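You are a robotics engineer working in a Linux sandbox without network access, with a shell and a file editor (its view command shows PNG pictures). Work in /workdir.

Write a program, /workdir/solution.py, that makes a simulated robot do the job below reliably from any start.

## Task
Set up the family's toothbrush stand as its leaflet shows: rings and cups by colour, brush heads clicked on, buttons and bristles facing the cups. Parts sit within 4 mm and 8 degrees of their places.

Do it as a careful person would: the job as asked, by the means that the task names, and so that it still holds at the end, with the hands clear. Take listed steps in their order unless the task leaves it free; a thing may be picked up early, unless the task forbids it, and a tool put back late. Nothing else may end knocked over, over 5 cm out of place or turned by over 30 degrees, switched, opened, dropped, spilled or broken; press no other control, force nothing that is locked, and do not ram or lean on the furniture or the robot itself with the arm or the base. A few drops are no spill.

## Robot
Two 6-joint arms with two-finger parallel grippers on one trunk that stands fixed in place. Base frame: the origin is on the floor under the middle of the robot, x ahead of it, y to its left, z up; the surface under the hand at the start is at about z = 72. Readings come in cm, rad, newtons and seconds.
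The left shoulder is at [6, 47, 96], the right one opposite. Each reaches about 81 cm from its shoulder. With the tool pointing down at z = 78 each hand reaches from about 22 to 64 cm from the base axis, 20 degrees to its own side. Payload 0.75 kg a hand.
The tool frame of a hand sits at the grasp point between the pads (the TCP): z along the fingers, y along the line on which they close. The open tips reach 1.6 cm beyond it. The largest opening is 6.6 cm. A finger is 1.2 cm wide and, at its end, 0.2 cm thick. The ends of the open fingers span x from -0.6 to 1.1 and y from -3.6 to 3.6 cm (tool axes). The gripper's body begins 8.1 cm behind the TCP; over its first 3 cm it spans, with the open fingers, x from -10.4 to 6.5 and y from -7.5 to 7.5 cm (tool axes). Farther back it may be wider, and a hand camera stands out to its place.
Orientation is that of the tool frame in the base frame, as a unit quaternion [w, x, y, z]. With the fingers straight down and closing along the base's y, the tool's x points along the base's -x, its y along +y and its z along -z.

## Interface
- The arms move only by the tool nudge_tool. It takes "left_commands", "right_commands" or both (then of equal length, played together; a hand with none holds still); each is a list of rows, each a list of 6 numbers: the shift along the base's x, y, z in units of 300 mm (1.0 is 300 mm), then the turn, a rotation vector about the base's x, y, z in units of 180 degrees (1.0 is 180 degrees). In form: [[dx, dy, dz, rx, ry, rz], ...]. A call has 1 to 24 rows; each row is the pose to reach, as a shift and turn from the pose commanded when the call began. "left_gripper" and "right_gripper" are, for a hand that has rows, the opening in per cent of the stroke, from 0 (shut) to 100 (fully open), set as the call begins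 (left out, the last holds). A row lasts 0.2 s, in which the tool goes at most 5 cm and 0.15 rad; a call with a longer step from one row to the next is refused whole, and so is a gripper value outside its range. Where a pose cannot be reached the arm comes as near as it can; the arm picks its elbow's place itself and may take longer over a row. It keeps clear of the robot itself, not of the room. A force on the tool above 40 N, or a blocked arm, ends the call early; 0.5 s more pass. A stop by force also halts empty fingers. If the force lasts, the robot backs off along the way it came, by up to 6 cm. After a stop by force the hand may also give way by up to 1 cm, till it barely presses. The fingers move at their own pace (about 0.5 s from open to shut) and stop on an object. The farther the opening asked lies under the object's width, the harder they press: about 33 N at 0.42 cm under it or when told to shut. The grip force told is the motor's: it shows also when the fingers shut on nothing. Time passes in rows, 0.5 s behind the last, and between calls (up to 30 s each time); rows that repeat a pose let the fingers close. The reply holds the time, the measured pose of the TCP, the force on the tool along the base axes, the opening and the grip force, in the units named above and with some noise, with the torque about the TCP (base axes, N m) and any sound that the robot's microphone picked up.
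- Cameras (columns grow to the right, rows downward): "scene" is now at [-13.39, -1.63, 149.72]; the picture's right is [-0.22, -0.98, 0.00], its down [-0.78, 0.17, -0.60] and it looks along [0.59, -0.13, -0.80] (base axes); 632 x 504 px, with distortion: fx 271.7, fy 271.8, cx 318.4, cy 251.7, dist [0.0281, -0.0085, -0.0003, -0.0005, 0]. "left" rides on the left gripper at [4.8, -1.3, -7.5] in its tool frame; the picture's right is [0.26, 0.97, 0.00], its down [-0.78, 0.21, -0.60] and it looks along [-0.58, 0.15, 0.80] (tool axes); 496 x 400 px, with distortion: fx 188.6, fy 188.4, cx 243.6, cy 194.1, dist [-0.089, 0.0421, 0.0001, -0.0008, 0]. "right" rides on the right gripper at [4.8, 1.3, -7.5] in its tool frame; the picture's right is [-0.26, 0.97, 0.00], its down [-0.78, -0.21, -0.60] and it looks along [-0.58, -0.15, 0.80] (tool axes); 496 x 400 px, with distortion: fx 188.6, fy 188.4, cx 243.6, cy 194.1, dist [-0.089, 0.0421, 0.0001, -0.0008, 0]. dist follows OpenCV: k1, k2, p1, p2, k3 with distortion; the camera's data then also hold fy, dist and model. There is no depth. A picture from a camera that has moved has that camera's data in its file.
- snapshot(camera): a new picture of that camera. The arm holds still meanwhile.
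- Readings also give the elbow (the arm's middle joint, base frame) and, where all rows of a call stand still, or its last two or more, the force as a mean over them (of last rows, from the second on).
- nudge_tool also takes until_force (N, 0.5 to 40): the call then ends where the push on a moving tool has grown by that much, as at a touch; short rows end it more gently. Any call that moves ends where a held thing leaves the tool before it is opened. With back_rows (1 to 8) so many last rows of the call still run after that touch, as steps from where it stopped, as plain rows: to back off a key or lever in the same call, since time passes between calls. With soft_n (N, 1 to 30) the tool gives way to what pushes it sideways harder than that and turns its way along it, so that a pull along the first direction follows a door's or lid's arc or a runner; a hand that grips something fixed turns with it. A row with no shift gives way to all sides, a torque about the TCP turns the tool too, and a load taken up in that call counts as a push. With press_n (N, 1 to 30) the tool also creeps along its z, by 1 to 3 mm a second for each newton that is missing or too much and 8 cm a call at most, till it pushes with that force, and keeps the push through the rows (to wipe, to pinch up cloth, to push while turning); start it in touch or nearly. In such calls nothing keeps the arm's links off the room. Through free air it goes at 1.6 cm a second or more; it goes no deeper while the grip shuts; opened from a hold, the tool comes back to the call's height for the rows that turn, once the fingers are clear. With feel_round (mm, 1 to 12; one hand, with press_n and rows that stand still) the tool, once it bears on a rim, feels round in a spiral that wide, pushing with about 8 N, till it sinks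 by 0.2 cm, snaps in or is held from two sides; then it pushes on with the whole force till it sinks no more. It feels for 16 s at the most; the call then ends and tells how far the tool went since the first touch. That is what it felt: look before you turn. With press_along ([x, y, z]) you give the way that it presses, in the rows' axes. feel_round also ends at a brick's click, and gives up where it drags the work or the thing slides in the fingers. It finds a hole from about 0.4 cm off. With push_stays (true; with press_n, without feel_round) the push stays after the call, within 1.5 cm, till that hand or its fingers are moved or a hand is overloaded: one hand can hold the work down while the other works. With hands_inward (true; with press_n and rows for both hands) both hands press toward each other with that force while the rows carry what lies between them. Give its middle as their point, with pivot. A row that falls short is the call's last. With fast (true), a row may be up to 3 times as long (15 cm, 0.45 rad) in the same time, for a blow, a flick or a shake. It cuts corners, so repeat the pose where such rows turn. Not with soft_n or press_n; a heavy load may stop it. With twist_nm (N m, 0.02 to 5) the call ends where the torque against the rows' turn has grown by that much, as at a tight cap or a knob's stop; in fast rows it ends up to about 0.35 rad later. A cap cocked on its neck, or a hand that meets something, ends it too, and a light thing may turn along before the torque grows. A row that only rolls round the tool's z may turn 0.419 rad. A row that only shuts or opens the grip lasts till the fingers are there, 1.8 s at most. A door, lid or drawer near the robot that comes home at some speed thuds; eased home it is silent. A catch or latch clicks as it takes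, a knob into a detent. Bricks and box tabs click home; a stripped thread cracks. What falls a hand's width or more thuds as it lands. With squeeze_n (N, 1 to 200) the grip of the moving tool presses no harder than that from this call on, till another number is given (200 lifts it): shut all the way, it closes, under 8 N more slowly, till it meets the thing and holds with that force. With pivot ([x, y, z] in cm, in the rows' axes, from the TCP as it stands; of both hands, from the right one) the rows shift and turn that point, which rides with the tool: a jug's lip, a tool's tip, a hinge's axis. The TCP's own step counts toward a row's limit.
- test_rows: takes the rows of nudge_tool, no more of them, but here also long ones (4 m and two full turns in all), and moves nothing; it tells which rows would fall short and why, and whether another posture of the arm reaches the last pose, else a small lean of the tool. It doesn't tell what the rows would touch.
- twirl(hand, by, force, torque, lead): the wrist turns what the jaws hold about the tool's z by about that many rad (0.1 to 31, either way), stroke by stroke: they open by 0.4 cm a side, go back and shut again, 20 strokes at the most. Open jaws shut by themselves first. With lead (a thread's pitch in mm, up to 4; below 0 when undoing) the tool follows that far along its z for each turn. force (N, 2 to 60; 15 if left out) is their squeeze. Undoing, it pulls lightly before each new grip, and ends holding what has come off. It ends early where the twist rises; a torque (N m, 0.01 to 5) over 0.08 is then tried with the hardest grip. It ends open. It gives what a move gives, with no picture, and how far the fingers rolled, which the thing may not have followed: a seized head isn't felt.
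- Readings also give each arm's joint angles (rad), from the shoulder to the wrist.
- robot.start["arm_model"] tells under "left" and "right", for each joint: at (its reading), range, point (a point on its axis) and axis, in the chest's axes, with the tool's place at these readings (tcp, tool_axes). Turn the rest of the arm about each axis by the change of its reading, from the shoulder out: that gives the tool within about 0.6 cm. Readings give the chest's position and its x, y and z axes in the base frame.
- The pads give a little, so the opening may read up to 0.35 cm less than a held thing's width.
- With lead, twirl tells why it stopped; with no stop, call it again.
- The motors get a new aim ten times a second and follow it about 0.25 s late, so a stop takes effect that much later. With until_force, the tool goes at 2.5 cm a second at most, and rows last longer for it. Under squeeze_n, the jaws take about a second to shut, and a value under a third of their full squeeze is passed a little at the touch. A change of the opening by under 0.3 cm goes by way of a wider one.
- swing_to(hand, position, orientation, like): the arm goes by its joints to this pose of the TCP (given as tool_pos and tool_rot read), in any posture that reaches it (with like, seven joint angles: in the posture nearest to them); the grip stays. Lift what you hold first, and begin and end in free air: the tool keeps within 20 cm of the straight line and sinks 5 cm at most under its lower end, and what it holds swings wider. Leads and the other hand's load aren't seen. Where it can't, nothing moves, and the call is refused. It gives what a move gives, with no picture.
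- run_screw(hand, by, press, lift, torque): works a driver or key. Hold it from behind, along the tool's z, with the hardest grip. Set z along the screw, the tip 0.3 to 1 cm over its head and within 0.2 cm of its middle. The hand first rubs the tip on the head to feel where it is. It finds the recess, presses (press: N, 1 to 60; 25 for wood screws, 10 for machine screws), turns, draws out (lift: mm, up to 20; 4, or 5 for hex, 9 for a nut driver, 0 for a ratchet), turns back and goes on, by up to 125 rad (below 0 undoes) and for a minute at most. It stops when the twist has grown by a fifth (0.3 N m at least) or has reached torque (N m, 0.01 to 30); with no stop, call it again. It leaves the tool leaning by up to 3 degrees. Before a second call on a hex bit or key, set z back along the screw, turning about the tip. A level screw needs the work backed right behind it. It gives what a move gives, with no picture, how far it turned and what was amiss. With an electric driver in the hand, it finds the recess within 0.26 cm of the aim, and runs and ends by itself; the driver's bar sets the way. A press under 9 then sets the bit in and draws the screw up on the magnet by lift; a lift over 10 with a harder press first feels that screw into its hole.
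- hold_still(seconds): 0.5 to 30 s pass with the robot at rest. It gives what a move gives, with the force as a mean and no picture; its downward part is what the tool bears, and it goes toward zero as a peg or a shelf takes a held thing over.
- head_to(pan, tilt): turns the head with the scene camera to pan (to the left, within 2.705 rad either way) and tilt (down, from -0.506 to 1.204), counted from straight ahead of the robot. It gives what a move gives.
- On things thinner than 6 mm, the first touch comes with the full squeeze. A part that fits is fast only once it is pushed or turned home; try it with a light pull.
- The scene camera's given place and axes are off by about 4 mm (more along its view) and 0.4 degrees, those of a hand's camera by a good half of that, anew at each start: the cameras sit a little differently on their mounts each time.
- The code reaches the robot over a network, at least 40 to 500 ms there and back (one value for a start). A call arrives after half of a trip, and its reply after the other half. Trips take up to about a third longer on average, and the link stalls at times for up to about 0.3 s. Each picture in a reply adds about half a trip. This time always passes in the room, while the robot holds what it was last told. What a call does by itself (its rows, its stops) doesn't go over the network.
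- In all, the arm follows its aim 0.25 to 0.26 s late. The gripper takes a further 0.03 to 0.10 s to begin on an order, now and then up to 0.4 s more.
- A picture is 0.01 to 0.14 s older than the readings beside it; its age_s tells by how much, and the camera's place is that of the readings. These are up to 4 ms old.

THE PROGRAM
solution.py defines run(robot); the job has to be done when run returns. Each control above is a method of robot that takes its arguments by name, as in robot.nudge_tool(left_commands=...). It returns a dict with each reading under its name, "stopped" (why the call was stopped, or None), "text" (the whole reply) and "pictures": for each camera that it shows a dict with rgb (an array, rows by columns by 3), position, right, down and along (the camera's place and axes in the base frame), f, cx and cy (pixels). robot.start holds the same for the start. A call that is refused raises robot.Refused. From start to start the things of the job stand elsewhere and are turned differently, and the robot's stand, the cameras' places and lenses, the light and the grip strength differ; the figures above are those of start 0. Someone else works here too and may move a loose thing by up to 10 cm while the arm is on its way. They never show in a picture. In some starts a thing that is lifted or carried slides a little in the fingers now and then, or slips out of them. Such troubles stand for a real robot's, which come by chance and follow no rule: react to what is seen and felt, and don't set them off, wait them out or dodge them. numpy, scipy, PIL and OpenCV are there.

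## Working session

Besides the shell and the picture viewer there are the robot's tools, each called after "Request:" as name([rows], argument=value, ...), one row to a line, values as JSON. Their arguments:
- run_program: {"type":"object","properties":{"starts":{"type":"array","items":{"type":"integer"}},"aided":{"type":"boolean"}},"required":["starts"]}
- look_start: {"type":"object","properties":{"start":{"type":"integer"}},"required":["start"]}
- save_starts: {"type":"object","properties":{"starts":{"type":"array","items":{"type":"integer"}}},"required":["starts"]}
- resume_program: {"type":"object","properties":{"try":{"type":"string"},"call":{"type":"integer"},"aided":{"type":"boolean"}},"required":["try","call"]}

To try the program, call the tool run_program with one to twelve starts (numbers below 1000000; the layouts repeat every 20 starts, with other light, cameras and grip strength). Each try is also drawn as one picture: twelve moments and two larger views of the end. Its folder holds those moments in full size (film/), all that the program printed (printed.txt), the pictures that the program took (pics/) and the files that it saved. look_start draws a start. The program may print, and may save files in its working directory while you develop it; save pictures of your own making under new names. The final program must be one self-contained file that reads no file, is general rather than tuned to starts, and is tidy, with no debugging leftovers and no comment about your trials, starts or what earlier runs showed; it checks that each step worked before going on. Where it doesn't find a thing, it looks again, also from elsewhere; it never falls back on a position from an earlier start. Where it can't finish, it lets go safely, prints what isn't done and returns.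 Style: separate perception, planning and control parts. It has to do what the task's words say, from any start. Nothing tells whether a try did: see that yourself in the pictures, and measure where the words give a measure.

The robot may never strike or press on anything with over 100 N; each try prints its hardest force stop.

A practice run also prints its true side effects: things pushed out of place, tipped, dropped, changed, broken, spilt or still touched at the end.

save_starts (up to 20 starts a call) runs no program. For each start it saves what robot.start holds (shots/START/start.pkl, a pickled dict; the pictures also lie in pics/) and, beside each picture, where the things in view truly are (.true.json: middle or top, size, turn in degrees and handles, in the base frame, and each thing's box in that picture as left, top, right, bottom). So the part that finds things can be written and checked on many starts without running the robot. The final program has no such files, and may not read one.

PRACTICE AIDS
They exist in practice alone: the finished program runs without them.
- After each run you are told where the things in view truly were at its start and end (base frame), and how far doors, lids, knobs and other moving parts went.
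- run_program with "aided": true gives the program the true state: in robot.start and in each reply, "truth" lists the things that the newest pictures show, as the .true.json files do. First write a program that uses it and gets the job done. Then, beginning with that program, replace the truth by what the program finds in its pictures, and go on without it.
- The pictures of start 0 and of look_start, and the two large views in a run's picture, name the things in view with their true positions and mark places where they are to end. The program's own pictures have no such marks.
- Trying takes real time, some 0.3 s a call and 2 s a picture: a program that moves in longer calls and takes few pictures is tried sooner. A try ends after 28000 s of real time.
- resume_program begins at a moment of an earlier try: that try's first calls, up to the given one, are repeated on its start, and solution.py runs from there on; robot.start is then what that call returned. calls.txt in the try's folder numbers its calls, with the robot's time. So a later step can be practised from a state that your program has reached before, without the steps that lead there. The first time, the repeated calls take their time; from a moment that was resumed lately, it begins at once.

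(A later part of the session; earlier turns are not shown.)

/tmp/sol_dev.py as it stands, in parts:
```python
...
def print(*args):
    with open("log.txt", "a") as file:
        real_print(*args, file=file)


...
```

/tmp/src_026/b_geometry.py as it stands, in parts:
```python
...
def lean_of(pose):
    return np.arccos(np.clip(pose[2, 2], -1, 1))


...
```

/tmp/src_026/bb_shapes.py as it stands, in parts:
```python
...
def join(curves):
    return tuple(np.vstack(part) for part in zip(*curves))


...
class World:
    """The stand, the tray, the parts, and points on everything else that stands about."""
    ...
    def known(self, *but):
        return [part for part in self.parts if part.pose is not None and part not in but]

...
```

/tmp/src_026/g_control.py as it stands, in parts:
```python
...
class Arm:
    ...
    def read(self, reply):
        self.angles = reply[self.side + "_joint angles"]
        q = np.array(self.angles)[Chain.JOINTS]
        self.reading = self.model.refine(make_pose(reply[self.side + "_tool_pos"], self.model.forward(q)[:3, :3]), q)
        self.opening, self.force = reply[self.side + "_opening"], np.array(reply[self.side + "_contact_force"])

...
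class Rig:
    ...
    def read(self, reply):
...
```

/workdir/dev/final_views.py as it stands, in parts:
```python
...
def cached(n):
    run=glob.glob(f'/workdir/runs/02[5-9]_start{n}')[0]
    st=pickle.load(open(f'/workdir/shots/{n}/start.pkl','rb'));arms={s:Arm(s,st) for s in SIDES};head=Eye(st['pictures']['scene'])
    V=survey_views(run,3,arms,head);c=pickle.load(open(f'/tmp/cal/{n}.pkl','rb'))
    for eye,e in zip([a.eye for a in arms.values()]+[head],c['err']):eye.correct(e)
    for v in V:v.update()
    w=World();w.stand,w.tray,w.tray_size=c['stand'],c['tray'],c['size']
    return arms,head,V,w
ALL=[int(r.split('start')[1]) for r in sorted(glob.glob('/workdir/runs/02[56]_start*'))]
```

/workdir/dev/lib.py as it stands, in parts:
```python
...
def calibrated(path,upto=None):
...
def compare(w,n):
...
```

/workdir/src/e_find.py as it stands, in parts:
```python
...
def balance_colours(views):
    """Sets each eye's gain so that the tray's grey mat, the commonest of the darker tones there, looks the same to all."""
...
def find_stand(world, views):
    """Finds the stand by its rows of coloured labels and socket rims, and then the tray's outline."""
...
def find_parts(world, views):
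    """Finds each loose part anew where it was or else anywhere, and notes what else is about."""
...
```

```bash
cd /workdir; export OMP_NUM_THREADS=1 OPENBLAS_NUM_THREADS=1; cat > dev/t150.py <<'E'
exec(open('/workdir/dev/final_views.py').read())
import io,contextlib
def go(n,V,w):
    t=time.time();buf=io.StringIO()
    with contextlib.redirect_stdout(buf):
        balance_colours(V);find_stand(w,V);find_parts(w,V)
    L=[l for l in buf.getvalue().splitlines() if 'cand' in l]
    print(n,'found',len(w.known()),'cands',len(L),'%.0fs'%(time.time()-t),compare(w,n),'lying',[str(p) for p in w.known() if lean_of(p.pose)>.6])
    print('    heads:',' | '.join(' '.join(l.split()[-40:][2:8]) for l in L if 'head' in l),flush=True)
k=int(sys.argv[1])
for n in ALL[k::2]:
    arms,head,V,w=cached(n);go(n,V,w)
for run in ['runs/022_start114','runs/024_start137'][k::2]:
    go(int(run.split('start')[1]),calibrated(run,60)[2][:23],World())
E
time (python3 dev/t150.py 0 > /tmp/o0.txt 2>&1 &  python3 dev/t150.py 1 > /tmp/o1.txt 2>&1; wait); cat /tmp/o0.txt /tmp/o1.txt
```

```text
200 found 17 cands 17 8s ha(1 -0 -3 y-0) riB(2 1 -1 L34) cuB(2 0 -2) ha(2 1 -3 y0) riP(2 0 -0) cuP(2 -1 -1) ha(1 -0 -4 y-0) riG(1 1 -1) cuG(-0 -0 -3) ha(2 1 -2 y0) riY(1 1 -1) cuY(2 1 -2) tuO(2 1 -1 y-0) he(0 -1 -1 y7) he(1 1 -1 y-3) he(2 0 -1 y9) lying ['blue ring']
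    heads: 0.60 sup 0.47 mark 0.19 n | 0.56 sup 0.51 mark 0.19 n | 0.50 sup 0.56 mark 0.21 n | 0.41 sup 0.59 mark 0.18 n
202 found 17 cands 17 7s ha(2 0 1 y-1) riB(1 2 3) cuB(0 1 2) ha(1 1 1 y1) riP(1 2 3) cuP(2 2 4) ha(2 1 1 y-0) riG(1 2 3) cuG(2 1 3) ha(1 1 1 y1) riY(1 2 3) cuY(1 2 3) tuO(0 1 2 y0) he(1 2 3 y0) he(0 2 3 y2) he(0 2 3 y-5) lying []
    heads: 0.60 sup 0.63 mark 0.26 n | 0.58 sup 0.57 mark 0.17 n | 0.54 sup 0.63 mark 0.19 n | 0.52 sup 0.59 mark 0.13 n
204 found 17 cands 24 10s ha(2 3 2 y-0) riB(5 1 2) cuB(6 4 2) ha(5 4 0 y-0) riP(2 1 2 L27) cuP(2 1 1) ha(2 3 2 y-0) riG(4 0 -1 L40) cuG(1 3 1) ha(5 4 -0 y-1) riY(3 1 2) cuY(5 3 1) tuO(5 3 3 y0) he(2 1 2 y4) he(3 3 2 y-6) he(4 2 2 y3) lying ['green ring']
    heads: 0.60 sup 0.55 mark 0.24 n | 0.52 sup 0.62 mark 0.14 n | 0.50 sup 0.58 mark 0.16 n | 0.47 sup 0.60 mark 0.20 n
206 found 17 cands 17 7s ha(11 -3 0 y-0) riB(12 -3 3) cuB(12 -3 1) ha(12 -2 1 y1) riP(11 -3 2) cuP(12 -3 2) ha(11 -3 0 y1) riG(12 -3 3) cuG(11 -3 0) ha(13 -2 1 y0) riY(12 -3 3) cuY(12 -3 2) tuO(12 -2 3 y1) he(11 -3 2 y-4) he(11 -2 2 y-1) he(12 -3 2 y2) lying []
    heads: 0.59 sup 0.60 mark 0.20 n | 0.58 sup 0.58 mark 0.22 n | 0.55 sup 0.63 mark 0.19 n | 0.55 sup 0.61 mark 0.15 n
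208 found 17 cands 29 9s ha(7 -3 -0 y-2) riB(5 -1 -1 L37) cuB(3 -3 1) ha(5 -3 0 y0) riP(6 -1 1 L26) cuP(8 -1 1) ha(8 -3 -1 y-2) riG(5 -1 1) cuG(9 -2 1) ha(4 -3 1 y-0) riY(5 -1 2) cuY(5 -2 2) tuO(5 -1 2 y-1) he(6 -1 2 y-11) he(5 -1 2 y1) he(4 -1 2 y-9) lying ['blue ring']
    heads: 0.56 sup 0.44 mark 0.18 n | 0.49 sup 0.57 mark 0.23 n | 0.45 sup 0.64 mark 0.28 n | 0.44 sup 0.63 mark 0.28 n
210 found 17 cands 17 7s ha(-4 0 0 y-0) riB(-4 -0 1) cuB(-3 1 1) ha(-3 1 1 y1) riP(-4 -0 1) cuP(-4 0 1) ha(-4 1 -1 y1) riG(-3 -0 1) cuG(-3 1 1) ha(-3 1 0 y-0) riY(-4 -1 1) cuY(-3 1 2) tuO(-2 0 2 y-0) he(-5 -1 1 y7) he(-4 1 1 y2) he(-4 1 1 y-10) lying []
    heads: 0.58 sup 0.46 mark 0.28 n | 0.54 sup 0.65 mark 0.30 n | 0.53 sup 0.59 mark 0.14 n | 0.53 sup 0.60 mark 0.23 n
212 found 17 cands 17 7s ha(3 -2 2 y-1) riB(4 0 2) cuB(1 -1 1) ha(2 -1 2 y-1) riP(4 -0 2) cuP(4 -1 1) ha(4 -1 2 y-0) riG(4 0 2) cuG(4 -1 1) ha(2 -1 3 y0) riY(4 0 2) cuY(3 0 3) tuO(1 -1 4 y-1) he(3 -1 2 y13) he(3 -0 2 y-1) he(2 1 2 y-24) lying []
    heads: 0.63 sup 0.63 mark 0.18 n | 0.59 sup 0.61 mark 0.22 n | 0.56 sup 0.62 mark 0.27 n | 0.56 sup 0.70 mark 0.19 n
214 found 17 cands 21 8s ha(4 1 -1 y-1) riB(4 1 0) cuB(3 0 -0) ha(3 0 0 y0) riP(4 2 0) cuP(5 2 0) ha(4 1 -1 y-2) riG(4 1 0) cuG(4 2 0) ha(4 -0 0 y-0) riY(4 2 0) cuY(4 1 0) tuO(5 0 1 y-6 L97) he(4 1 1 y-9) he(3 2 1 y0) he(2 2 0 y-26) lying ['orange tube']
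    heads: 0.59 sup 0.53 mark 0.30 n | 0.58 sup 0.23 mark 0.02 n | 0.56 sup 0.69 mark 0.27 n | 0.58 sup 0.23 mark 0.02 n | 0.55 sup 0.72 mark 0.26 n | 0.58 sup 0.23 mark 0.02 n | 0.51 sup 0.65 mark 0.25 n
216 found 17 cands 17 7s ha(-0 -2 2 y-0) riB(-0 -0 2) cuB(-0 -2 2) ha(-1 -2 0 y0) riP(0 -0 3) cuP(1 -2 2) ha(0 -2 2 y0) riG(-0 -0 2) cuG(1 -1 2) ha(-1 -2 1 y-0) riY(0 -0 3) cuY(0 -0 2) tuO(-1 -1 3 y-1) he(-0 -1 2 y6) he(-1 -1 2 y2) he(-1 -0 3 y-5) lying []
    heads: 0.59 sup 0.63 mark 0.18 n | 0.58 sup 0.55 mark 0.22 n | 0.54 sup 0.63 mark 0.22 n | 0.52 sup 0.65 mark 0.14 n
218 found 17 cands 17 7s ha(2 -3 1 y-1) riB(2 -2 2) cuB(0 -1 1) ha(1 -2 1 y1) riP(2 -2 2) cuP(2 -1 1) ha(3 -2 1 y-0) riG(1 -3 1 L46) cuG(3 -2 1) ha(0 -2 0 y-0) riY(2 -2 3) cuY(1 -1 1) tuO(0 -1 4 y-1) he(1 -2 2 y3) he(1 -1 2 y-5) he(0 -1 2 y-14) lying ['green ring']
    heads: 0.61 sup 0.44 mark 0.14 n | 0.60 sup 0.65 mark 0.20 n | 0.58 sup 0.59 mark 0.33 n | 0.56 sup 0.58 mark 0.24 n
225 found 17 cands 17 8s ha(1 1 4 y0) riB(2 1 3) cuB(2 1 3) ha(0 2 2 y-1) riP(1 0 5) cuP(2 1 4) ha(-0 0 3 y-4) riG(1 2 3) cuG(1 1 3) ha(0 2 2 y1) riY(2 -0 3) cuY(2 2 1) tuO(1 2 5 y-1) he(1 0 3 y6) he(0 2 4 y-9) he(0 3 3 y-9) lying []
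    heads: 0.60 sup 0.51 mark 0.16 n | 0.60 sup 0.60 mark 0.25 n | 0.55 sup 0.58 mark 0.29 n | 0.53 sup 0.58 mark 0.23 n
114 found 17 cands 21 9s ha(6 2 -0 y-0) riB(6 1 1) cuB(6 1 0) ha(6 1 1 y0) riP(5 2 1) cuP(6 3 0) ha(6 2 -0 y-2) riG(6 1 1) cuG(6 2 1) ha(6 1 1 y-1) riY(5 2 1) cuY(6 1 1) tuO(17 1 1 y-2 L97) he(5 2 1 y-10) he(5 2 2 y-2) he(5 1 1 y-0) lying ['orange tube']
    heads: 0.59 sup 0.39 mark 0.28 n | 0.57 sup 0.20 mark 0.00 n | 0.53 sup 0.58 mark 0.22 n | 0.57 sup 0.20 mark 0.00 n | 0.52 sup 0.55 mark 0.23 n | 0.57 sup 0.20 mark 0.00 n | 0.49 sup 0.51 mark 0.15 n
201 found 17 cands 17 8s ha(4 4 -0 y-0) riB(7 3 -0) cuB(10 2 -1) ha(9 4 -1 y1) riP(6 2 -0) cuP(4 1 -1) ha(4 4 -0 y1) riG(8 2 -0) cuG(4 3 -1) ha(9 3 -1 y-1) riY(6 3 -0) cuY(9 2 0) tuO(10 3 1 y-0) he(5 2 -1 y5) he(6 4 -0 y-3) he(6 3 0 y-20) lying []
    heads: 0.63 sup 0.59 mark 0.18 n | 0.60 sup 0.54 mark 0.20 n | 0.56 sup 0.62 mark 0.25 n | 0.55 sup 0.67 mark 0.32 n
203 found 17 cands 17 9s ha(2 2 1 y0) riB(2 2 2) cuB(5 2 1) ha(2 2 2 y-3) riP(2 1 2) cuP(2 2 1) ha(1 2 0 y-1) riG(2 2 1 L30) cuG(1 2 0) ha(4 2 1 y-0) riY(2 2 2) cuY(4 3 3) tuO(4 2 2 y-1) he(1 2 2 y-2) he(1 3 2 y-7) he(1 3 2 y-12) lying []
    heads: 0.63 sup 0.50 mark 0.16 n | 0.60 sup 0.51 mark 0.25 n | 0.57 sup 0.61 mark 0.26 n | 0.57 sup 0.63 mark 0.23 n
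205 found 17 cands 17 8s ha(0 -1 2 y-1) riB(1 -0 1) cuB(1 -0 1) ha(-0 0 1 y-1) riP(0 -1 2) cuP(1 -1 2) ha(0 -1 2 y-4) riG(1 1 1) cuG(0 -1 1) ha(-1 1 0 y1) riY(1 -1 1) cuY(1 2 -0) tuO(-0 1 3 y-1) he(1 -0 1 y2) he(0 1 1 y-9) he(0 1 1 y-8) lying []
    heads: 0.59 sup 0.65 mark 0.19 n | 0.58 sup 0.48 mark 0.18 n | 0.53 sup 0.54 mark 0.24 n | 0.53 sup 0.60 mark 0.17 n
207 found 17 cands 17 7s ha(2 2 4 y-1) riB(4 1 5) cuB(5 2 5) ha(5 3 4 y1) riP(4 1 5) cuP(4 1 5) ha(2 2 4 y-2) riG(5 2 5) cuG(5 1 3) ha(5 3 4 y-0) riY(4 1 5) cuY(5 2 4) tuO(4 2 7 y-1) he(4 1 5 y-13) he(3 2 5 y6) he(3 2 5 y-16) lying []
    heads: 0.60 sup 0.53 mark 0.20 n | 0.55 sup 0.43 mark 0.21 n | 0.54 sup 0.58 mark 0.14 n | 0.52 sup 0.61 mark 0.24 n
209 found 17 cands 17 7s ha(-2 9 -3 y1) riB(2 5 1) cuB(6 8 -2) ha(5 11 -3 y2) riP(-1 3 1 L22) cuP(-2 4 -1) ha(-3 8 -3 y1) riG(3 6 1) cuG(-4 5 -1) ha(6 9 -3 y1) riY(2 4 0 L46) cuY(5 6 -3) tuO(7 7 -0 y2) he(-1 5 -1 y11) he(0 6 -1 y5) he(1 8 -1 y-12) lying ['yellow ring']
    heads: 0.57 sup 0.63 mark 0.14 n | 0.56 sup 0.46 mark 0.26 n | 0.54 sup 0.59 mark 0.18 n | 0.51 sup 0.53 mark 0.22 n
211 found 17 cands 26 9s ha(-2 5 -1 y0) riB(-1 3 1) cuB(2 2 0 L86) ha(1 4 0 y2) riP(-1 3 1) cuP(-2 3 -0) ha(-2 5 -1 y1) riG(-0 4 1) cuG(-2 4 -1) ha(2 4 0 y-1) riY(-1 3 1) cuY(1 4 2) tuO(2 4 3 y1) he(-2 4 1 y-7) he(-2 4 1 y2) he(-1 4 1 y-2) lying ['blue cup']
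    heads: 0.59 sup 0.59 mark 0.21 n | 0.56 sup 0.64 mark 0.16 n | 0.56 sup 0.64 mark 0.14 n | 0.55 sup 0.62 mark 0.20 n
213 found 17 cands 28 9s ha(2 -3 3 y0) riB(2 -2 3) cuB(1 -2 0 L85) ha(1 -2 2 y2) riP(2 -2 3) cuP(2 -2 4) ha(2 -2 3 y1) riG(2 -2 2) cuG(2 -2 2) ha(1 -2 2 y0) riY(2 -2 3) cuY(2 -1 2) tuO(1 -1 3 y-0) he(1 -2 4 y-3) he(1 -2 3 y2) he(1 -2 3 y-7) lying ['blue cup']
    heads: 0.59 sup 0.62 mark 0.20 n | 0.59 sup 0.61 mark 0.18 n | 0.57 sup 0.64 mark 0.26 n | 0.56 sup 0.61 mark 0.18 n
215 found 17 cands 17 7s ha(-0 2 -5 y-0) riB(1 2 -2) cuB(1 3 -4) ha(2 3 -5 y1) riP(1 2 -2) cuP(0 2 -4) ha(0 2 -4 y-2) riG(1 2 -2) cuG(-0 2 -5) ha(2 3 -4 y0) riY(1 2 -3 L30) cuY(2 2 -4) tuO(2 3 -3 y-1) he(1 2 -3 y-12) he(1 2 -3 y8) he(0 2 -3 y-16) lying []
    heads: 0.61 sup 0.66 mark 0.22 n | 0.61 sup 0.45 mark 0.28 n | 0.57 sup 0.56 mark 0.16 n | 0.56 sup 0.58 mark 0.21 n
217 found 17 cands 17 7s ha(3 2 -0 y1) riB(5 2 1) cuB(6 2 -1) ha(6 2 -1 y1) riP(3 1 1) cuP(4 1 0) ha(3 2 0 y1) riG(5 2 1) cuG(3 2 -1) ha(6 2 -1 y1) riY(4 2 1) cuY(6 1 2) tuO(7 0 -0 y0) he(3 2 1 y4) he(4 3 1 y-6) he(3 3 1 y-19) lying []
    heads: 0.63 sup 0.65 mark 0.21 n | 0.56 sup 0.61 mark 0.22 n | 0.54 sup 0.62 mark 0.30 n | 0.54 sup 0.63 mark 0.30 n
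219 found 17 cands 17 7s ha(-1 5 -6 y-0) riB(-1 2 -2) cuB(2 3 -5) ha(1 4 -6 y1) riP(-2 2 -2) cuP(-2 3 -3) ha(-1 5 -5 y0) riG(-0 2 -1) cuG(-3 4 -4) ha(2 4 -6 y1) riY(-1 2 -2 L48) cuY(1 2 -3) tuO(2 2 -3 y0) he(-1 3 -4 y-10) he(-1 3 -3 y5) he(-1 3 -3 y-0) lying ['yellow ring']
    heads: 0.60 sup 0.45 mark 0.22 n | 0.56 sup 0.64 mark 0.31 n | 0.55 sup 0.67 mark 0.24 n | 0.55 sup 0.58 mark 0.17 n
229 found 17 cands 17 8s ha(-2 8 -1 y1) riB(2 4 1) cuB(6 7 -2) ha(5 9 -2 y2) riP(0 3 1 L26) cuP(-2 3 -1) ha(-2 7 -1 y-0) riG(3 4 1) cuG(-4 4 -1) ha(6 8 -2 y2) riY(2 3 1 L35) cuY(5 5 -2) tuO(7 5 1 y1) he(-0 5 0 y-3) he(0 6 -0 y-8) he(2 6 -0 y-5) lying ['yellow ring']
    heads: 0.56 sup 0.61 mark 0.17 n | 0.56 sup 0.50 mark 0.13 n | 0.54 sup 0.61 mark 0.19 n | 0.51 sup 0.56 mark 0.28 n
137 found 17 cands 17 7s ha(5 3 -1 y1) riB(7 3 -0) cuB(9 3 -2) ha(8 4 -2 y1) riP(5 2 -0) cuP(6 3 0) ha(5 3 -1 y2) riG(7 3 -1) cuG(7 2 -1) ha(8 3 -2 y1) riY(6 2 -0) cuY(8 2 -1) tuO(9 2 -2 y-1) he(5 2 -0 y8) he(6 3 -0 y2) he(6 3 -0 y-13) lying []
    heads: 0.63 sup 0.70 mark 0.23 n | 0.58 sup 0.63 mark 0.22 n | 0.57 sup 0.64 mark 0.29 n | 0.56 sup 0.71 mark 0.19 n
real	1m37.197s
user	3m5.483s
sys	0m0.931s
```

```bash
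cd /workdir; sed -n 1,478p src/f_plan.py
```

```text
# ======================================================================================
# Planning
# ======================================================================================

# heights: where on its axis a part is held, best first.  bites: how far along the fingers that point lies.
# spare: how much wider than the part the fingers open.  depth: how far it goes into or onto its place.
# leeway: how far to the side of its place it still finds its way in.
Grip = namedtuple("Grip", "heights bites spare squeeze depth leeway symmetry")
GRIPS = {HANDLE: Grip((6.0, 4.5, 10.2), (0.3, 0.9), 2.4, 200, 1.7, 0.12, 360),
         RING: Grip((0.9, 0.5), (1.1,), 1.8, 200, 2.65, 0.22, 10),
         HEAD: Grip((1.9, 2.6), (0.5, 1.15, 1.35), 2.4, 200, 0.8, 0.22, 360),
         TUBE: Grip((4.5, 3.4, 6.0), (0.3, 0.9), 2.6, 18, 1.7, 0.12, 180),
         CUP: Grip((6.3, 4.5), (0.3,), 1.2, 18, 0.6, 0.15, 10)}
LIFT, OPEN, BERTH = 3.4, 1.2, 0.45
# What it costs to stand a part on the tray on its way: any other part, and a head, which falls over easily.
DETOUR = (11.0, 25.0)
# The robot's platform, with the berth that the arms give it: the height of its top, and balls along its front edge.
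PLATFORM_TOP = 83.0
PLATFORM_EDGE = np.array([(16.5, y, z, 3.3) for y in range(-36, 37, 2) for z in (80, 77)])
Misfit = namedtuple("Misfit", "aside above lean turned")
Access = namedtuple("Access", "cost grasp away opening")
Transfer = namedtuple("Transfer", "cost arm part goal pick place final")


def misfit(shape, pose, goal):
    """How far a part is from a goal: aside, above, leaning, and turned as far as its symmetry lets that show."""
    offset, period = pose[:3, 3] - goal[:3, 3], rad(GRIPS[shape].symmetry)
    turned = (yaw_of(inverse(goal) @ pose) + period / 2) % period - period / 2 if period > 1 else 0.0
    return Misfit(np.linalg.norm(offset[:2]), offset[2], np.arccos(np.clip(pose[:3, 2] @ goal[:3, 2], -1, 1)), turned)


def sits(shape, pose, goal, slack=1.0):
    """Whether a part is in its place and wants a small turn at the most.  It may seem to lie deeper than it can."""
    limits = np.array([0.35, 0.6 if shape is HEAD else 0.35, rad(12 if shape in (RING, HEAD) else 5), rad(45)])
    miss = misfit(shape, pose, goal)
    return (np.abs(miss._replace(above=max(miss.above, miss.above / -2))) < slack * limits).all()


def turns_due(world, part):
    """The turns that a seated part, and what is fixed to it, lack."""
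    return np.array([-misfit(each.shape, each.pose, world.goal(each)).turned for each in world.fixed(part)])


def turn_wanted(world, part):
    """By how much a seated part, together with what is fixed to it, should be turned; 0 if it stands as well as need be."""
    turns = turns_due(world, part)
    return 0.0 if np.abs(turns).max() < rad(5.5 if part.clicked else 4) or abs(turns.mean()) < rad(1.5) else turns.mean()


def tool_for(arm, goal, near):
    """The tool pose that has the held part at the goal, turned as near to the tool pose near as symmetry allows."""
    now = near @ arm.in_hand
    yaw = yaw_of(inverse(goal) @ now) - misfit(arm.part.shape, now, goal).turned
    return goal @ upright((0, 0, 0), yaw) @ inverse(arm.in_hand)


def centred(in_hand):
    """A part's pose in the hand, with its axis put midway between the fingers."""
    axis, midway = in_hand[:3, 2], np.array([1, 0, 1])
    return make_pose(in_hand[:3, 3] * midway, rotation(np.cross(axis, unit(axis * midway))) @ in_hand[:3, :3])


def width_at(shape, grasp):
    """How wide a part is between the fingers of a grasp."""
    depth, width, _ = shape.section_at(apply(grasp, (0.3, 0, 0.6))[2])
    return 2 * np.hypot(depth * grasp[0, 1], width * grasp[1, 1])


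@cache
def grasps_of(shape, anyhow=False):
    """Tool poses in a part's frame, what each costs, and its kind: grasps that the part's symmetry makes alike.

    A head may roll as it is gripped, and is best held where the hand's camera faces its bristles.
    Slanting fingers reach past a ring's middle, lest it dart out of them.
    anyhow: the wider choice that will do for shifting a lying part.
    """
    grip, poses, costs, kinds = GRIPS[shape], [], [], {}
    heights = shape.height * np.array([0.35, 0.45, 0.25, 0.55, 0.12]) if anyhow else grip.heights
    tilts = range(30, 160, 12) if anyhow else (0, 15, 25, 35, 42, 50, 58, 66, 75, 90, 105, 120)
    options = itertools.product(enumerate(heights), enumerate(grip.bites), tilts, (0, 180), range(0, 360, 10))
    for (high, height), (deep, bite), tilt, roll, heading in options:
        point = (0.55 * np.sin(rad(tilt)) ** 2 * (shape is RING), 0, height)
        poses.append(upright(0, rad(heading)) @ make_pose(point, hand_turn(0, rad(tilt), rad(roll))) @ make_pose((-0.3, 0, -bite)))
        askew = min((abs(heading - 180) + roll) / 35, 1) ** 2 * (shape is HEAD)
        costs.append(high + 1.5 * deep + roll / 90 + (2 * high if anyhow else ((tilt - 38) / 22) ** 2 + 4 * askew))
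        kinds.setdefault((height, bite, tilt, roll, heading % grip.symmetry), []).append(len(poses) - 1)
    return np.array(poses), np.array(costs), np.array(list(kinds.values()))


def grasps_like(shape, grasp):
    """One grasp and those that the part's symmetry makes alike, in the same form."""
    poses = np.array([upright((0, 0, 0), rad(yaw)) @ grasp for yaw in range(0, 360, GRIPS[shape].symmetry)])
    return poses, np.zeros(len(poses)), np.arange(len(poses))[None]


def arm_balls(chain, q):
    _, points, _ = chain.frames(q)
    centres = np.vstack([np.linspace(chain.shoulder, points[2], 6), np.linspace(points[2], points[4], 8)[1:]])
    return np.c_[centres, np.full(len(centres), 4.0)]


class Space:
    """What one arm has to keep clear of, as balls."""

    def __init__(self, world, arm, other=None, without=(), berth=BERTH):
        self.world, self.arm, self.chain = world, arm, arm.chain
        points = np.vstack([part.cloud for part in world.known(arm.part, *without)] + [world.clutter])
        self.balls, self.edge = np.vstack([np.c_[points, np.full(len(points), berth)], PLATFORM_EDGE]), world.tray_edge()
        if other:
            self.avoid(np.vstack([Hand(other.tool, other.opening).balls(), arm_balls(other.chain, other.joints)]))

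    def avoid(self, balls):
        self.balls = np.vstack([self.balls, balls + [0, 0, 0, 1.5]])

    def apart_from(self, pose, shape):
        """The same space without the top of the handle that a ring or a head at this pose sits on."""
        space = copy.copy(self)
        if shape in (RING, HEAD):
            space.balls = self.balls[np.linalg.norm((self.balls[:, :3] - pose[:3, 3]) / [1.6, 1.6, 3.2], axis=1) > 1]
        return space

    def headroom(self, hand):
        """The room under the hand; the fingertips may come much nearer to the ground than the rest."""
        below = np.where(hand.corners[:, 0] < PLATFORM_EDGE[0, 0], PLATFORM_TOP, self.world.ground(hand.corners, 0.3))
        above = hand.corners[:, 2] - below
        room = np.where(apply(hand.back, hand.corners)[:, 2] > 0, 6 * above - 0.3, above - 0.3).min()
        near = self.edge[np.linalg.norm(self.edge[:, :3] - hand.tool[:3, 3], axis=1) < 5]
        return min(room, 2.5 * (hand.distance(near[:, :3]) - near[:, 3]).min() - 0.2) if len(near) else room

    def gap(self, q, opening, load=None, target=None):
        """The room round the arm, up to 2 cm.  load: a shape and its pose in the hand.  target: points between the fingers."""
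        hand = Hand(self.chain.forward(q), opening)
        gaps = [2.0, self.headroom(hand)]
        local = apply(hand.back, self.balls[:, :3])
        near = (np.abs(local - [-3, 0, -7.2]) - [9.5, 7.5, 8.8]).max(axis=1) < self.balls[:, 3] + 2
        if near.any():
            gaps.append((hand.distance(self.balls[near, :3]) - self.balls[near, 3]).min())
        if target is not None:
            gaps.append((hand.distance(target).min() - 0.15) * 4)
        if load and min(gaps) > 0:
            shape, pose = load[0], hand.tool @ load[1]
            near = np.linalg.norm(self.balls[:, :3] - apply(pose, shape.middle), axis=1) < shape.extent + self.balls[:, 3] + 2
            if near.any():
                gaps.append((shape.distance(apply(inverse(pose), self.balls[near, :3])) - self.balls[near, 3]).min())
            cloud = apply(pose, shape.cloud)
            gaps.append((cloud[:, 2] - self.world.ground(cloud, 1.0)).min() - 0.3)
        links = arm_balls(self.chain, q)[6:]
        high = self.balls[self.balls[:, 2] + self.balls[:, 3] > links[:, 2].min() - 6]
        if len(high) and min(gaps) > 0:
            gaps.append((cdist(links[:, :3], high[:, :3]) - links[:, 3:] - high[:, 3]).min())
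        return min(gaps)

    def line_gap(self, tool, shift, opening, target=None):
        """The least room on a straight way from a tool pose."""
        least = 2.0
        for share in np.linspace(1, 0, int(np.linalg.norm(shift) / 1.2) + 2)[:-1]:
            q = self.chain.solve(shifted(tool, shift * share))
            least = min(least, self.gap(q, opening, target=target) if self.chain.strain(q) < np.inf else -1)
            if least < 0:
                break
        return least

    def access(self, shape, pose, grasp):
        """How the hand gets to a grasp on a part at pose, or away from it; None if it can't."""
        tool, target, width = pose @ grasp, apply(pose, shape.cloud), width_at(shape, grasp)
        if Hand(tool, width).distance(target).min() < -0.22:
            return None
        q, best = self.chain.solve(tool), None
        opening = min(STROKE, width + GRIPS[shape].spare)
        if self.gap(q, width + 1.0) > self.gap(q, opening) + 0.15 < 0.9:
            opening = min(opening, width + 1.0)
        room = self.gap(q, opening, target=target)
        if room > 0:
            room = min(room, self.line_gap(tool, UP * LIFT, width))
        back = -tool[:3, 2]
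        for extra, way in ((0, back), (0.2, UP), (0.3, unit(back * LEVEL + UP * 0.3))) if room > 0 else ():
            away = way * (3.5 + 1.1 * shape.radius)
            least = min(room, self.line_gap(tool, away, opening, target))
            if least > 0 and self.gap(self.chain.solve(shifted(tool, away)), opening, target=target) > 0.5:
                cost = extra + 3 * max(1 - least, 0) ** 2
                best = best if best and best.cost <= cost else Access(cost, grasp, away, opening)
                if least == room:
                    break
        return best

    def raised(self, q, level):
        """The joint angles with the tool lifted to a level, and drawn in as far as that needs."""
        tool = self.chain.forward(q)
        inward = unit((self.chain.shoulder - tool[:3, 3]) * LEVEL)
        tries = self.chain.solve(np.array([shifted(tool, UP * max(level - tool[2, 3], 0) + inward * d) for d in range(0, 16, 2)]))
        good = tries[self.chain.strain(tries) < np.inf]
        return good[0] if len(good) else q

    def over(self, q):
        """The joint angles with the tool in the open above all that may stand loose on the table."""
        lifted = (self.raised(q, self.world.stand[2, 3] + level) for level in (15, 19, 23))
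        return next((high for high in lifted if self.gap(high, STROKE) > OPEN), q)

    def way_out(self, q, opening, load):
        """Joint angles from q along the roomiest straight line into the open; None if there is none."""
        tool, gap = self.chain.forward(q), self.gap(q, opening, load)
        if gap >= OPEN:
            return [q]
        best, merit = None, min(gap, 0.1) - 0.4
        ways = unit(np.array([way for way in itertools.product((0, -1, 1), repeat=3) if any(way)]))
        for way in np.vstack([UP, ways @ tool[:3, :3].T, ways]):
            path, least = [q], np.inf
            for reach in np.arange(0.7, 14, 0.7):
                path.append(self.chain.solve(shifted(tool, way * reach)))
                if not np.abs(path[-1] - path[-2]).max() < 0.2 or self.chain.leeway(path[-1]) < min(0.05, self.chain.leeway(q)):
                    break
                gap = self.gap(path[-1], opening, load)
                least = min(least, gap - 0.04 * reach)
                if least <= merit:
                    break
                if gap >= OPEN:
                    best, merit = path, least
                    break
        return best

    def route(self, goal, opening, load=None):
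        """The way to the goal as stretches of joint waypoints, each with its pace; None if none is found."""
        chain = self.chain
        outward, inward = (self.way_out(q, opening, load) for q in (self.arm.joints, goal))
        if not outward or not inward or self.gap(goal, opening, load) < -0.3:
            return None
        start, end = outward[-1], inward[-1]
        levels = min(chain.forward(q)[2, 3] for q in (start, end)) + np.array([3, 6, 9, 12, 15, 19, 24])

        @cache
        def clear(a, b, room):
            count = int((np.abs(np.subtract(a, b)) * [60, 60, 45, 20, 22, 12]).sum() / 1.5) + 2
            return all(self.gap(q, opening, load) > room for q in np.random.default_rng(0).permutation(np.linspace(a, b, count)))

        def ways():
            yield OPEN - 0.2, []
            for room, level in itertools.product((OPEN - 0.2, 0.6), levels):
                yield room, [self.raised(start, level), self.raised(end, level)]
            chance = np.random.default_rng(1)
            for _ in range(300):
                first, last = (self.raised(q + chance.normal(size=6) * chance.choice([0, 0.1]), chance.choice(levels))
                               for q in (start, end))
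                middle = self.raised((first + last) / 2 + chance.normal(size=6) * 0.2, chance.choice(levels))
                if max(chain.strain(q) for q in (first, middle, last)) < np.inf:
                    yield 0.6, [first, middle, last]

        for room, way in ways():
            legs = list(itertools.pairwise(tuple(q) for q in [start] + way + [end]))
            if all(clear(a, b, room) for a, b in legs):
                legs = [([np.array(b)], 1.8 if load else 2.4) for a, b in legs if np.abs(np.subtract(a, b)).max() > 1e-3]
                return [leg for leg in [(outward[1:], 1.0)] + legs + [(inward[-2::-1], 1.0)] if leg[0]]
        return None


class Site:
    """The grasps that one arm has on a part at one pose, worked out as they are asked for."""

    def __init__(self, space, shape, pose, grasps, misses=()):
        self.space, self.shape, self.pose, self.known = space.apart_from(pose, shape), shape, pose, {}
        self.grasps, costs, self.kinds = grasps
        tools, chain = pose @ self.grasps, space.chain
        strain = np.maximum(*(chain.strain(chain.solve(shifted(tools, UP * z))) for z in (0, LIFT + 1.5)))
        slant = np.abs(tools[:, 2, 1])
        self.costs = np.where((slant < 0.4) & (tools[:, 2, 2] < -0.05), strain + costs / 2 + 30 * slant ** 2, np.inf)
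        for miss in misses:
            if np.linalg.norm(miss[:3, 3] - apply(pose, shape.middle)) < shape.extent + 1.5:
                self.costs += 5 * np.exp(-((tools - miss)[:, :3, :3] ** 2).sum(axis=(1, 2)) / 0.6)
        self.bounds = self.costs[self.kinds].min(axis=1)

    def best(self, kind):
            best = None
            for i in sorted(self.kinds[kind], key=lambda i: self.costs[i]):
                if self.costs[i] >= (best.cost - 0.1 if best else np.inf):
                    break
                access = self.space.access(self.shape, self.pose, self.grasps[i])
                if access and (not best or access.cost + self.costs[i] < best.cost):
                    best = access._replace(cost=access.cost + self.costs[i])
            self.known[kind] = best
        return self.known[kind]


class Planner:
    """Plans how to take one part nearer to its place."""

    def __init__(self, world, arms, part, without=(), berth=BERTH):
        self.world, self.part, self.shape = world, part, part.shape
        self.spaces = [Space(world, arm, without=[part, *without], berth=berth) for arm in arms]
        self.here = self.sites(part.pose)

    def sites(self, pose, anyhow=False):
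        return [Site(space, self.shape, pose, grasps_of(self.shape, anyhow), self.part.misses) for space in self.spaces]

    def link(self, starts, ends, final=False):
        """The cheapest transfer by one arm between two poses, or None."""
        best = None
        options = [(bound, i, kind) for i in range(len(starts))
                   for kind, bound in enumerate(starts[i].bounds + ends[i].bounds) if bound < np.inf]
        for bound, i, kind in sorted(options):
            if best and bound > best.cost - 0.2:
                break
            pick = starts[i].best(kind)
            place = pick and ends[i].best(kind)
            if place and (not best or pick.cost + place.cost < best.cost):
                best = Transfer(pick.cost + place.cost, starts[i].space.arm, self.part, ends[i].pose, pick, place, final)
        return best

    def spots(self, toward, pose, count):
        """Free places on the tray for the part in a pose about the origin, roomy ones on the way to a point first."""
        world, half, room = self.world, self.world.tray_size, self.shape.radius
        grid = apply(world.tray, [(x, y, 0) for x in np.arange(-half[0], half[0]) for y in np.arange(-half[1], half[1])])
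        spines = grid[:, None] + apply(pose, np.linspace(0 * UP, self.shape.height * UP, 6)) * LEVEL
        things = KDTree(np.vstack([self.spaces[0].balls[:, :3], world.pins])[:, :2])
        free = things.query(spines[..., :2])[0].min(axis=1) - room
        cost = cdist(grid, [toward, self.part.middle]) @ [0.1, 0.04] - np.minimum(free, 4.5)
        cost[(free < 1.0) | ((world.inside_tray(spines) < room + 0.8) | world.on_stand(spines, room + 1.5)).any(axis=1)] = np.inf
        for _ in range(count):
            if cost.min() < np.inf:
                spot = grid[cost.argmin()]
                cost[np.linalg.norm(grid - spot, axis=1) < 4] = np.inf
                yield spot

    def standing(self, goal):
        """Poses in which the part may be stood on the tray, turned as nearly as at its goal as can be."""
        spots = list(self.spots(goal[:3, 3], make_pose(), 10))
        for yaw in sorted(range(-180, 180, 40), key=abs) if GRIPS[self.shape].symmetry > 10 else [0]:
            for spot in spots[:10 if abs(yaw) < 30 else 4]:
                yield upright(spot, yaw_of(goal) + rad(yaw))

    def lying(self, goal):
        """Poses in which the part may be laid on the tray, as it lies now but turned about the vertical."""
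        axis = inverse(self.world.tray)[:3, :3] @ self.part.pose[:3, 2]
        for bearing in (90, -90, 60, -60, 120, -120, 30, -30, 0, 150, -150):
            pose = resting(self.shape, rotation(UP * (rad(bearing) - np.arctan2(axis[1], axis[0]))) @ self.part.pose[:3, :3])
            yield from (shifted(pose, spot) for spot in self.spots(goal[:3, 3], pose, 4))

    def direct(self, goal):
        return self.link(self.here, self.sites(goal), final=True)

    def staged(self, goal):
        """A transfer to a pose on the tray from which the goal is easier to reach."""
        there, plans = self.sites(goal), []
        for pose in self.standing(goal):
            sites = self.sites(pose)
            first = self.link(self.here, sites)
            second = first and self.link(sites, there)
            plans += [first._replace(cost=first.cost + second.cost)] if second else []
            if len(plans) == 3:
                break
        return min(plans, key=lambda plan: plan.cost, default=None)

    def relaid(self, goal):
        """A transfer that lays a lying part so that it can be stood up next."""
        here, ups = self.sites(self.part.pose, True), [self.sites(up) for up in itertools.islice(self.standing(goal), 0, None, 4)]
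        for pose in self.lying(goal):
            first, sites = self.link(here, self.sites(pose, True)), self.sites(pose)
            if first and any(self.link(sites, up) for up in ups):
                return first._replace(cost=first.cost + 40)
        return None

    def roundabout(self, goal):
        return self.staged(goal) or (self.relaid(goal) if lean_of(self.part.pose) > 1 else None)

    def aside(self, goal, point):
        """A transfer to a pose on the tray that is well away from a point."""
        poses = (pose for pose in self.standing(shifted(goal, 2 * (self.world.tray[:3, 3] - point)))
                 if np.linalg.norm(pose[:2, 3] - point[:2]) > 12)
        return next(filter(None, (self.link(self.here, self.sites(pose)) for pose in poses)), None)

    def onward(self, goal, final):
        """Where the first arm can put the part as it now holds it: at the goal, or else anywhere on the tray."""
        space = self.spaces[0]
        grasps = grasps_like(self.shape, inverse(centred(space.arm.in_hand)))
        for pose in itertools.chain([goal] * final, self.standing(goal), self.lying(goal) if self.shape is not RING else ()):
            place = Site(space, self.shape, pose, grasps).best(0)
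            if place:
                return Transfer(place.cost, space.arm, self.part, pose, None, place, pose is goal)
        return None


def candidates(world, shape, place):
    """The loose parts that may go to a place, the nearest first; one that takes up the place leaves no choice."""
    loose = [part for part in world.known() if part.shape is shape and not part.seated
             and (part.place == place or part.colour == "pale" and not part.clicked)]
    distances = {part: separation(part.pose, world.goal(part, place)) for part in loose}
    loose.sort(key=distances.get)
    return loose[:1] if loose and distances[loose[0]] < 2 else loose


def regrets(world, planners, place):
    """For each of some like parts: how much harder the other places are to fill if it goes to this one."""
    shape = planners[0].shape
    later = [i for i in range(len(COLOURS)) if i != place and world.has_place(shape, i) and not world.seated(shape, i)]
    costs = np.full((len(planners), len(later) * (len(planners) > 1)), DETOUR[shape is HEAD])
    for row, column in np.ndindex(costs.shape):
        if plan := planners[row].direct(world.goal(planners[row].part, later[column])):
            costs[row, column] = min(plan.cost, costs[row, column])
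    totals = np.array([rest[linear_sum_assignment(rest)].sum() for rest in (np.delete(costs, i, axis=0) for i in range(len(costs)))])
    return totals - totals.min()


def plan_move(world, arms, parts, place, berth):
    """A move that takes one of the parts toward a place, one that has fallen or else the fittest; None if there is none."""
    planners, goal = [Planner(world, arms, part, berth=berth) for part in parts], world.goal(parts[0], place)
    for planner in planners:
        if len(parts) > 1 and lean_of(planner.part.pose) > 0.5 and (plan := planner.direct(goal) or planner.roundabout(goal)):
            return plan
    options = sorted(zip(regrets(world, planners, place), planners), key=lambda option: option[0])
    plans = [(plan.cost + regret, plan) for regret, planner in options if (plan := planner.direct(goal))]
    if all(plan.cost > 9 and plan.part.shape is not HEAD for _, plan in plans):
        detours = ((plan.cost + regret, plan) for regret, planner in options if (plan := planner.roundabout(goal)))
        plans += itertools.islice(detours, 1)
    return min(plans, key=lambda option: option[0])[1] if plans else None


def plan_step(world, arms, parts, place):
    """The next move toward having one of the parts in a place; the hand passes close by other things only if it must."""
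    return (plan_move(world, arms, parts, place, BERTH) or plan_move(world, arms, parts, place, 0.25)
            or plan_clearing(world, arms, parts[0], world.goal(parts[0], place)) or plan_move(world, arms, parts, place, 0.08))


def plan_turn(world, arms, part, turn):
    """How to turn a seated part in its place, by itself or else by what is fixed to it; None if neither can be gripped."""
    plans = (Planner(world, arms, each).direct(each.pose @ upright((0, 0, 0), turn)) for each in world.fixed(part))
    return next(filter(None, plans), None)


def plan_clearing(world, arms, part, goal):
    """A move that takes aside a loose part that keeps the hands from this one or from its goal."""
    ends = np.array([part.middle, goal[:3, 3]])
    for other in sorted(world.known(part), key=lambda p: cdist([p.middle], ends).min()):
        if not other.seated and cdist([other.middle], ends).min() < 14:
            planner = Planner(world, arms, part, [other])
            plan = (planner.direct(goal) or planner.roundabout(goal)) and Planner(world, arms, other).aside(goal, part.middle)
            if plan:
                return plan
    return None


def plan_views(space, focus, bearings, points, screens, distances):
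    """Joint angles from which an arm's camera sees the points, best first.  bearings: pairs of azimuth and cost."""
    seat, options = space.arm.eye.seat, []
    for (azimuth, cost), distance, elevation in itertools.product(bearings, distances, (15, 27, 40)):
        eye = focus + distance * (rotation(UP * azimuth) @ [np.cos(rad(elevation)), 0, np.sin(rad(elevation))])
        axes = hand_turn(azimuth + np.pi, rad(76 - elevation))
        options.append((cost + distance / 6 + ((elevation - 25) / 20) ** 2, make_pose(eye - axes @ seat[:3, 3], axes), eye))
    joints = space.chain.solve(np.array([tool for _, tool, _ in options]))
    costs = space.chain.strain(joints) / 3 + [cost for cost, _, _ in options]
    good = []
    for i in np.argsort(costs)[:np.isfinite(costs).sum()]:
        if len(good) < 15 and space.gap(joints[i], STROKE) > OPEN:
            hidden = np.any([screen.hides(points, options[i][2]) for screen in screens], axis=0)
            good.append((costs[i] + 6 * hidden.mean(), i))
    return [(cost, joints[i]) for cost, i in sorted(good)[:3]]


def plan_watch(world, arm, other, goal):
    """The other arm's space, and where its camera sees from the side how the part that this arm holds meets its place."""
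    part, space = arm.part, Space(world, other, arm)
    space.avoid(np.c_[part.cloud, np.zeros(len(part.cloud))][::8])
    space.avoid(Hand(tool_for(arm, goal, arm.tool), STROKE).balls())
    focus = goal[:3, 3] + UP * GRIPS[part.shape].depth
    toward = apply(arm.tool, arm.eye.seat[:3, 3]) - focus
    bearings = [(np.arctan2(toward[1], toward[0]) + turn, 4 * (1 - abs(np.sin(turn)))) for turn in rad(np.arange(-150, 151, 15))]
    points = np.vstack([circle(focus + UP * z, part.shape.radius, 8)[0] for z in (0.1, 1.2)])
    screens = [Hand(arm.tool, arm.opening)] + world.known(part, world.bearer(part))
    return space, plan_views(space, focus, bearings, points, screens, (14, 17, 21, 26, 33))


def plan_front_view(world, arm, parts, front, side):
    """Where an arm's camera sees parts whose fronts have this bearing: from a little to one side, a tube from half-way."""
    points = np.array([apply(part.pose, (part.shape.mark or part.shape).middle) for part in parts])
    aside = 40 if parts[0].shape is TUBE else 12
    bearings = [(front + side * rad(aside + off), (off / 10) ** 2) for off in (0, -8, 8, 16, -16, 24, -24)]
    distances = np.array([14, 17, 21, 26]) + 0.2 * np.ptp(points[:, 2])
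    return plan_views(Space(world, arm), points.mean(axis=0), bearings, points, world.known(*parts), distances)
```

```bash
cd /workdir; diff -r src /tmp/src_026; export OMP_NUM_THREADS=1 OPENBLAS_NUM_THREADS=1; cat runs/026_start219/printed.txt; timeout 300 python3 dev/t145.py
```

```text
diff -r src/e_find.py /tmp/src_026/e_find.py
8c8
<     """Sets each eye's gain so that the tray's grey mat, the commonest of the darker tones there, looks the same to all."""
---
>     """Sets each eye's gain so that the tray's grey mat looks the same to all."""
12,18c12,15
<         rgb = rgb[rgb.min(axis=1) > 35]
<         if len(rgb) > 50:
<             rgb = rgb[rgb[:, 1] < 1.25 * np.percentile(rgb[:, 1], 35)]
<             hues = rgb / rgb[:, 1:2]
<             strangeness = np.abs(hues - np.median(hues, axis=0)).max(axis=1)
<             mat = strangeness <= max(0.07, np.median(strangeness))
<             eye.gain = np.array([108, 113, 118]) / rgb[mat, 1].mean() / np.median(hues[mat], axis=0)
---
>         grey = rgb[(rgb[:, 0] < 1.08 * rgb[:, 2]) & (np.ptp(rgb, axis=1) < 0.25 * rgb[:, 1]) & (rgb[:, 1] > 55)]
>         if len(grey) > 50:
>             darker = grey[grey[:, 1] < 1.25 * np.percentile(grey[:, 1], 35)]
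>             eye.gain = np.array([108, 113, 118]) / darker[:, 1].mean() / np.median(darker / darker[:, 1:2], axis=0)
Setback: the yellow ring has swung in the fingers.
Setback: there is no room to put the yellow ring down.
Setback: there is no room to put the yellow ring down.
Setback: there is no room to put the yellow ring down.
Setback: a part had to be let go.
Setback: the blue cup isn't seen where it was.
The stand is set up.
   -10 0.13 n 61 lean 12 mid [ 0.53 -0.1   1.53] axis [-0.    0.06 -1.  ]
   0 0.15 n 55 lean 2 mid [0.36 0.04 1.34] axis [-0.25  0.06 -0.97]
   10 0.33 n 52 lean 17 mid [0.55 0.11 1.19] axis [-0.49  0.07 -0.87]
   20 0.56 n 51 lean 28 mid [0.63 0.2  1.37] axis [-0.64  0.05 -0.76]
   30 0.58 n 48 lean 29 mid [0.67 0.19 1.29] axis [-0.67  0.05 -0.74]
   40 0.36 n 26 lean 47 mid [ 0.27 -0.    1.26] axis [-0.86  0.06 -0.5 ]
   50 0.38 n 27 lean 49 mid [ 0.41 -0.    1.51] axis [-0.87  0.07 -0.48]
   60 0.33 n 25 lean 62 mid [0.1  0.03 0.89] axis [-0.96  0.07 -0.26]
13 [-0.22  0.   -0.97] - - s - s s - s s
25 [-0.42  0.   -0.91] - - s - - s - s s
40 [-0.64  0.   -0.77] - - - - - s - s s
55 [-0.82  0.   -0.57] G G G G G G G G G
70 [-0.94  0.   -0.34] G G G G G G G G G
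```

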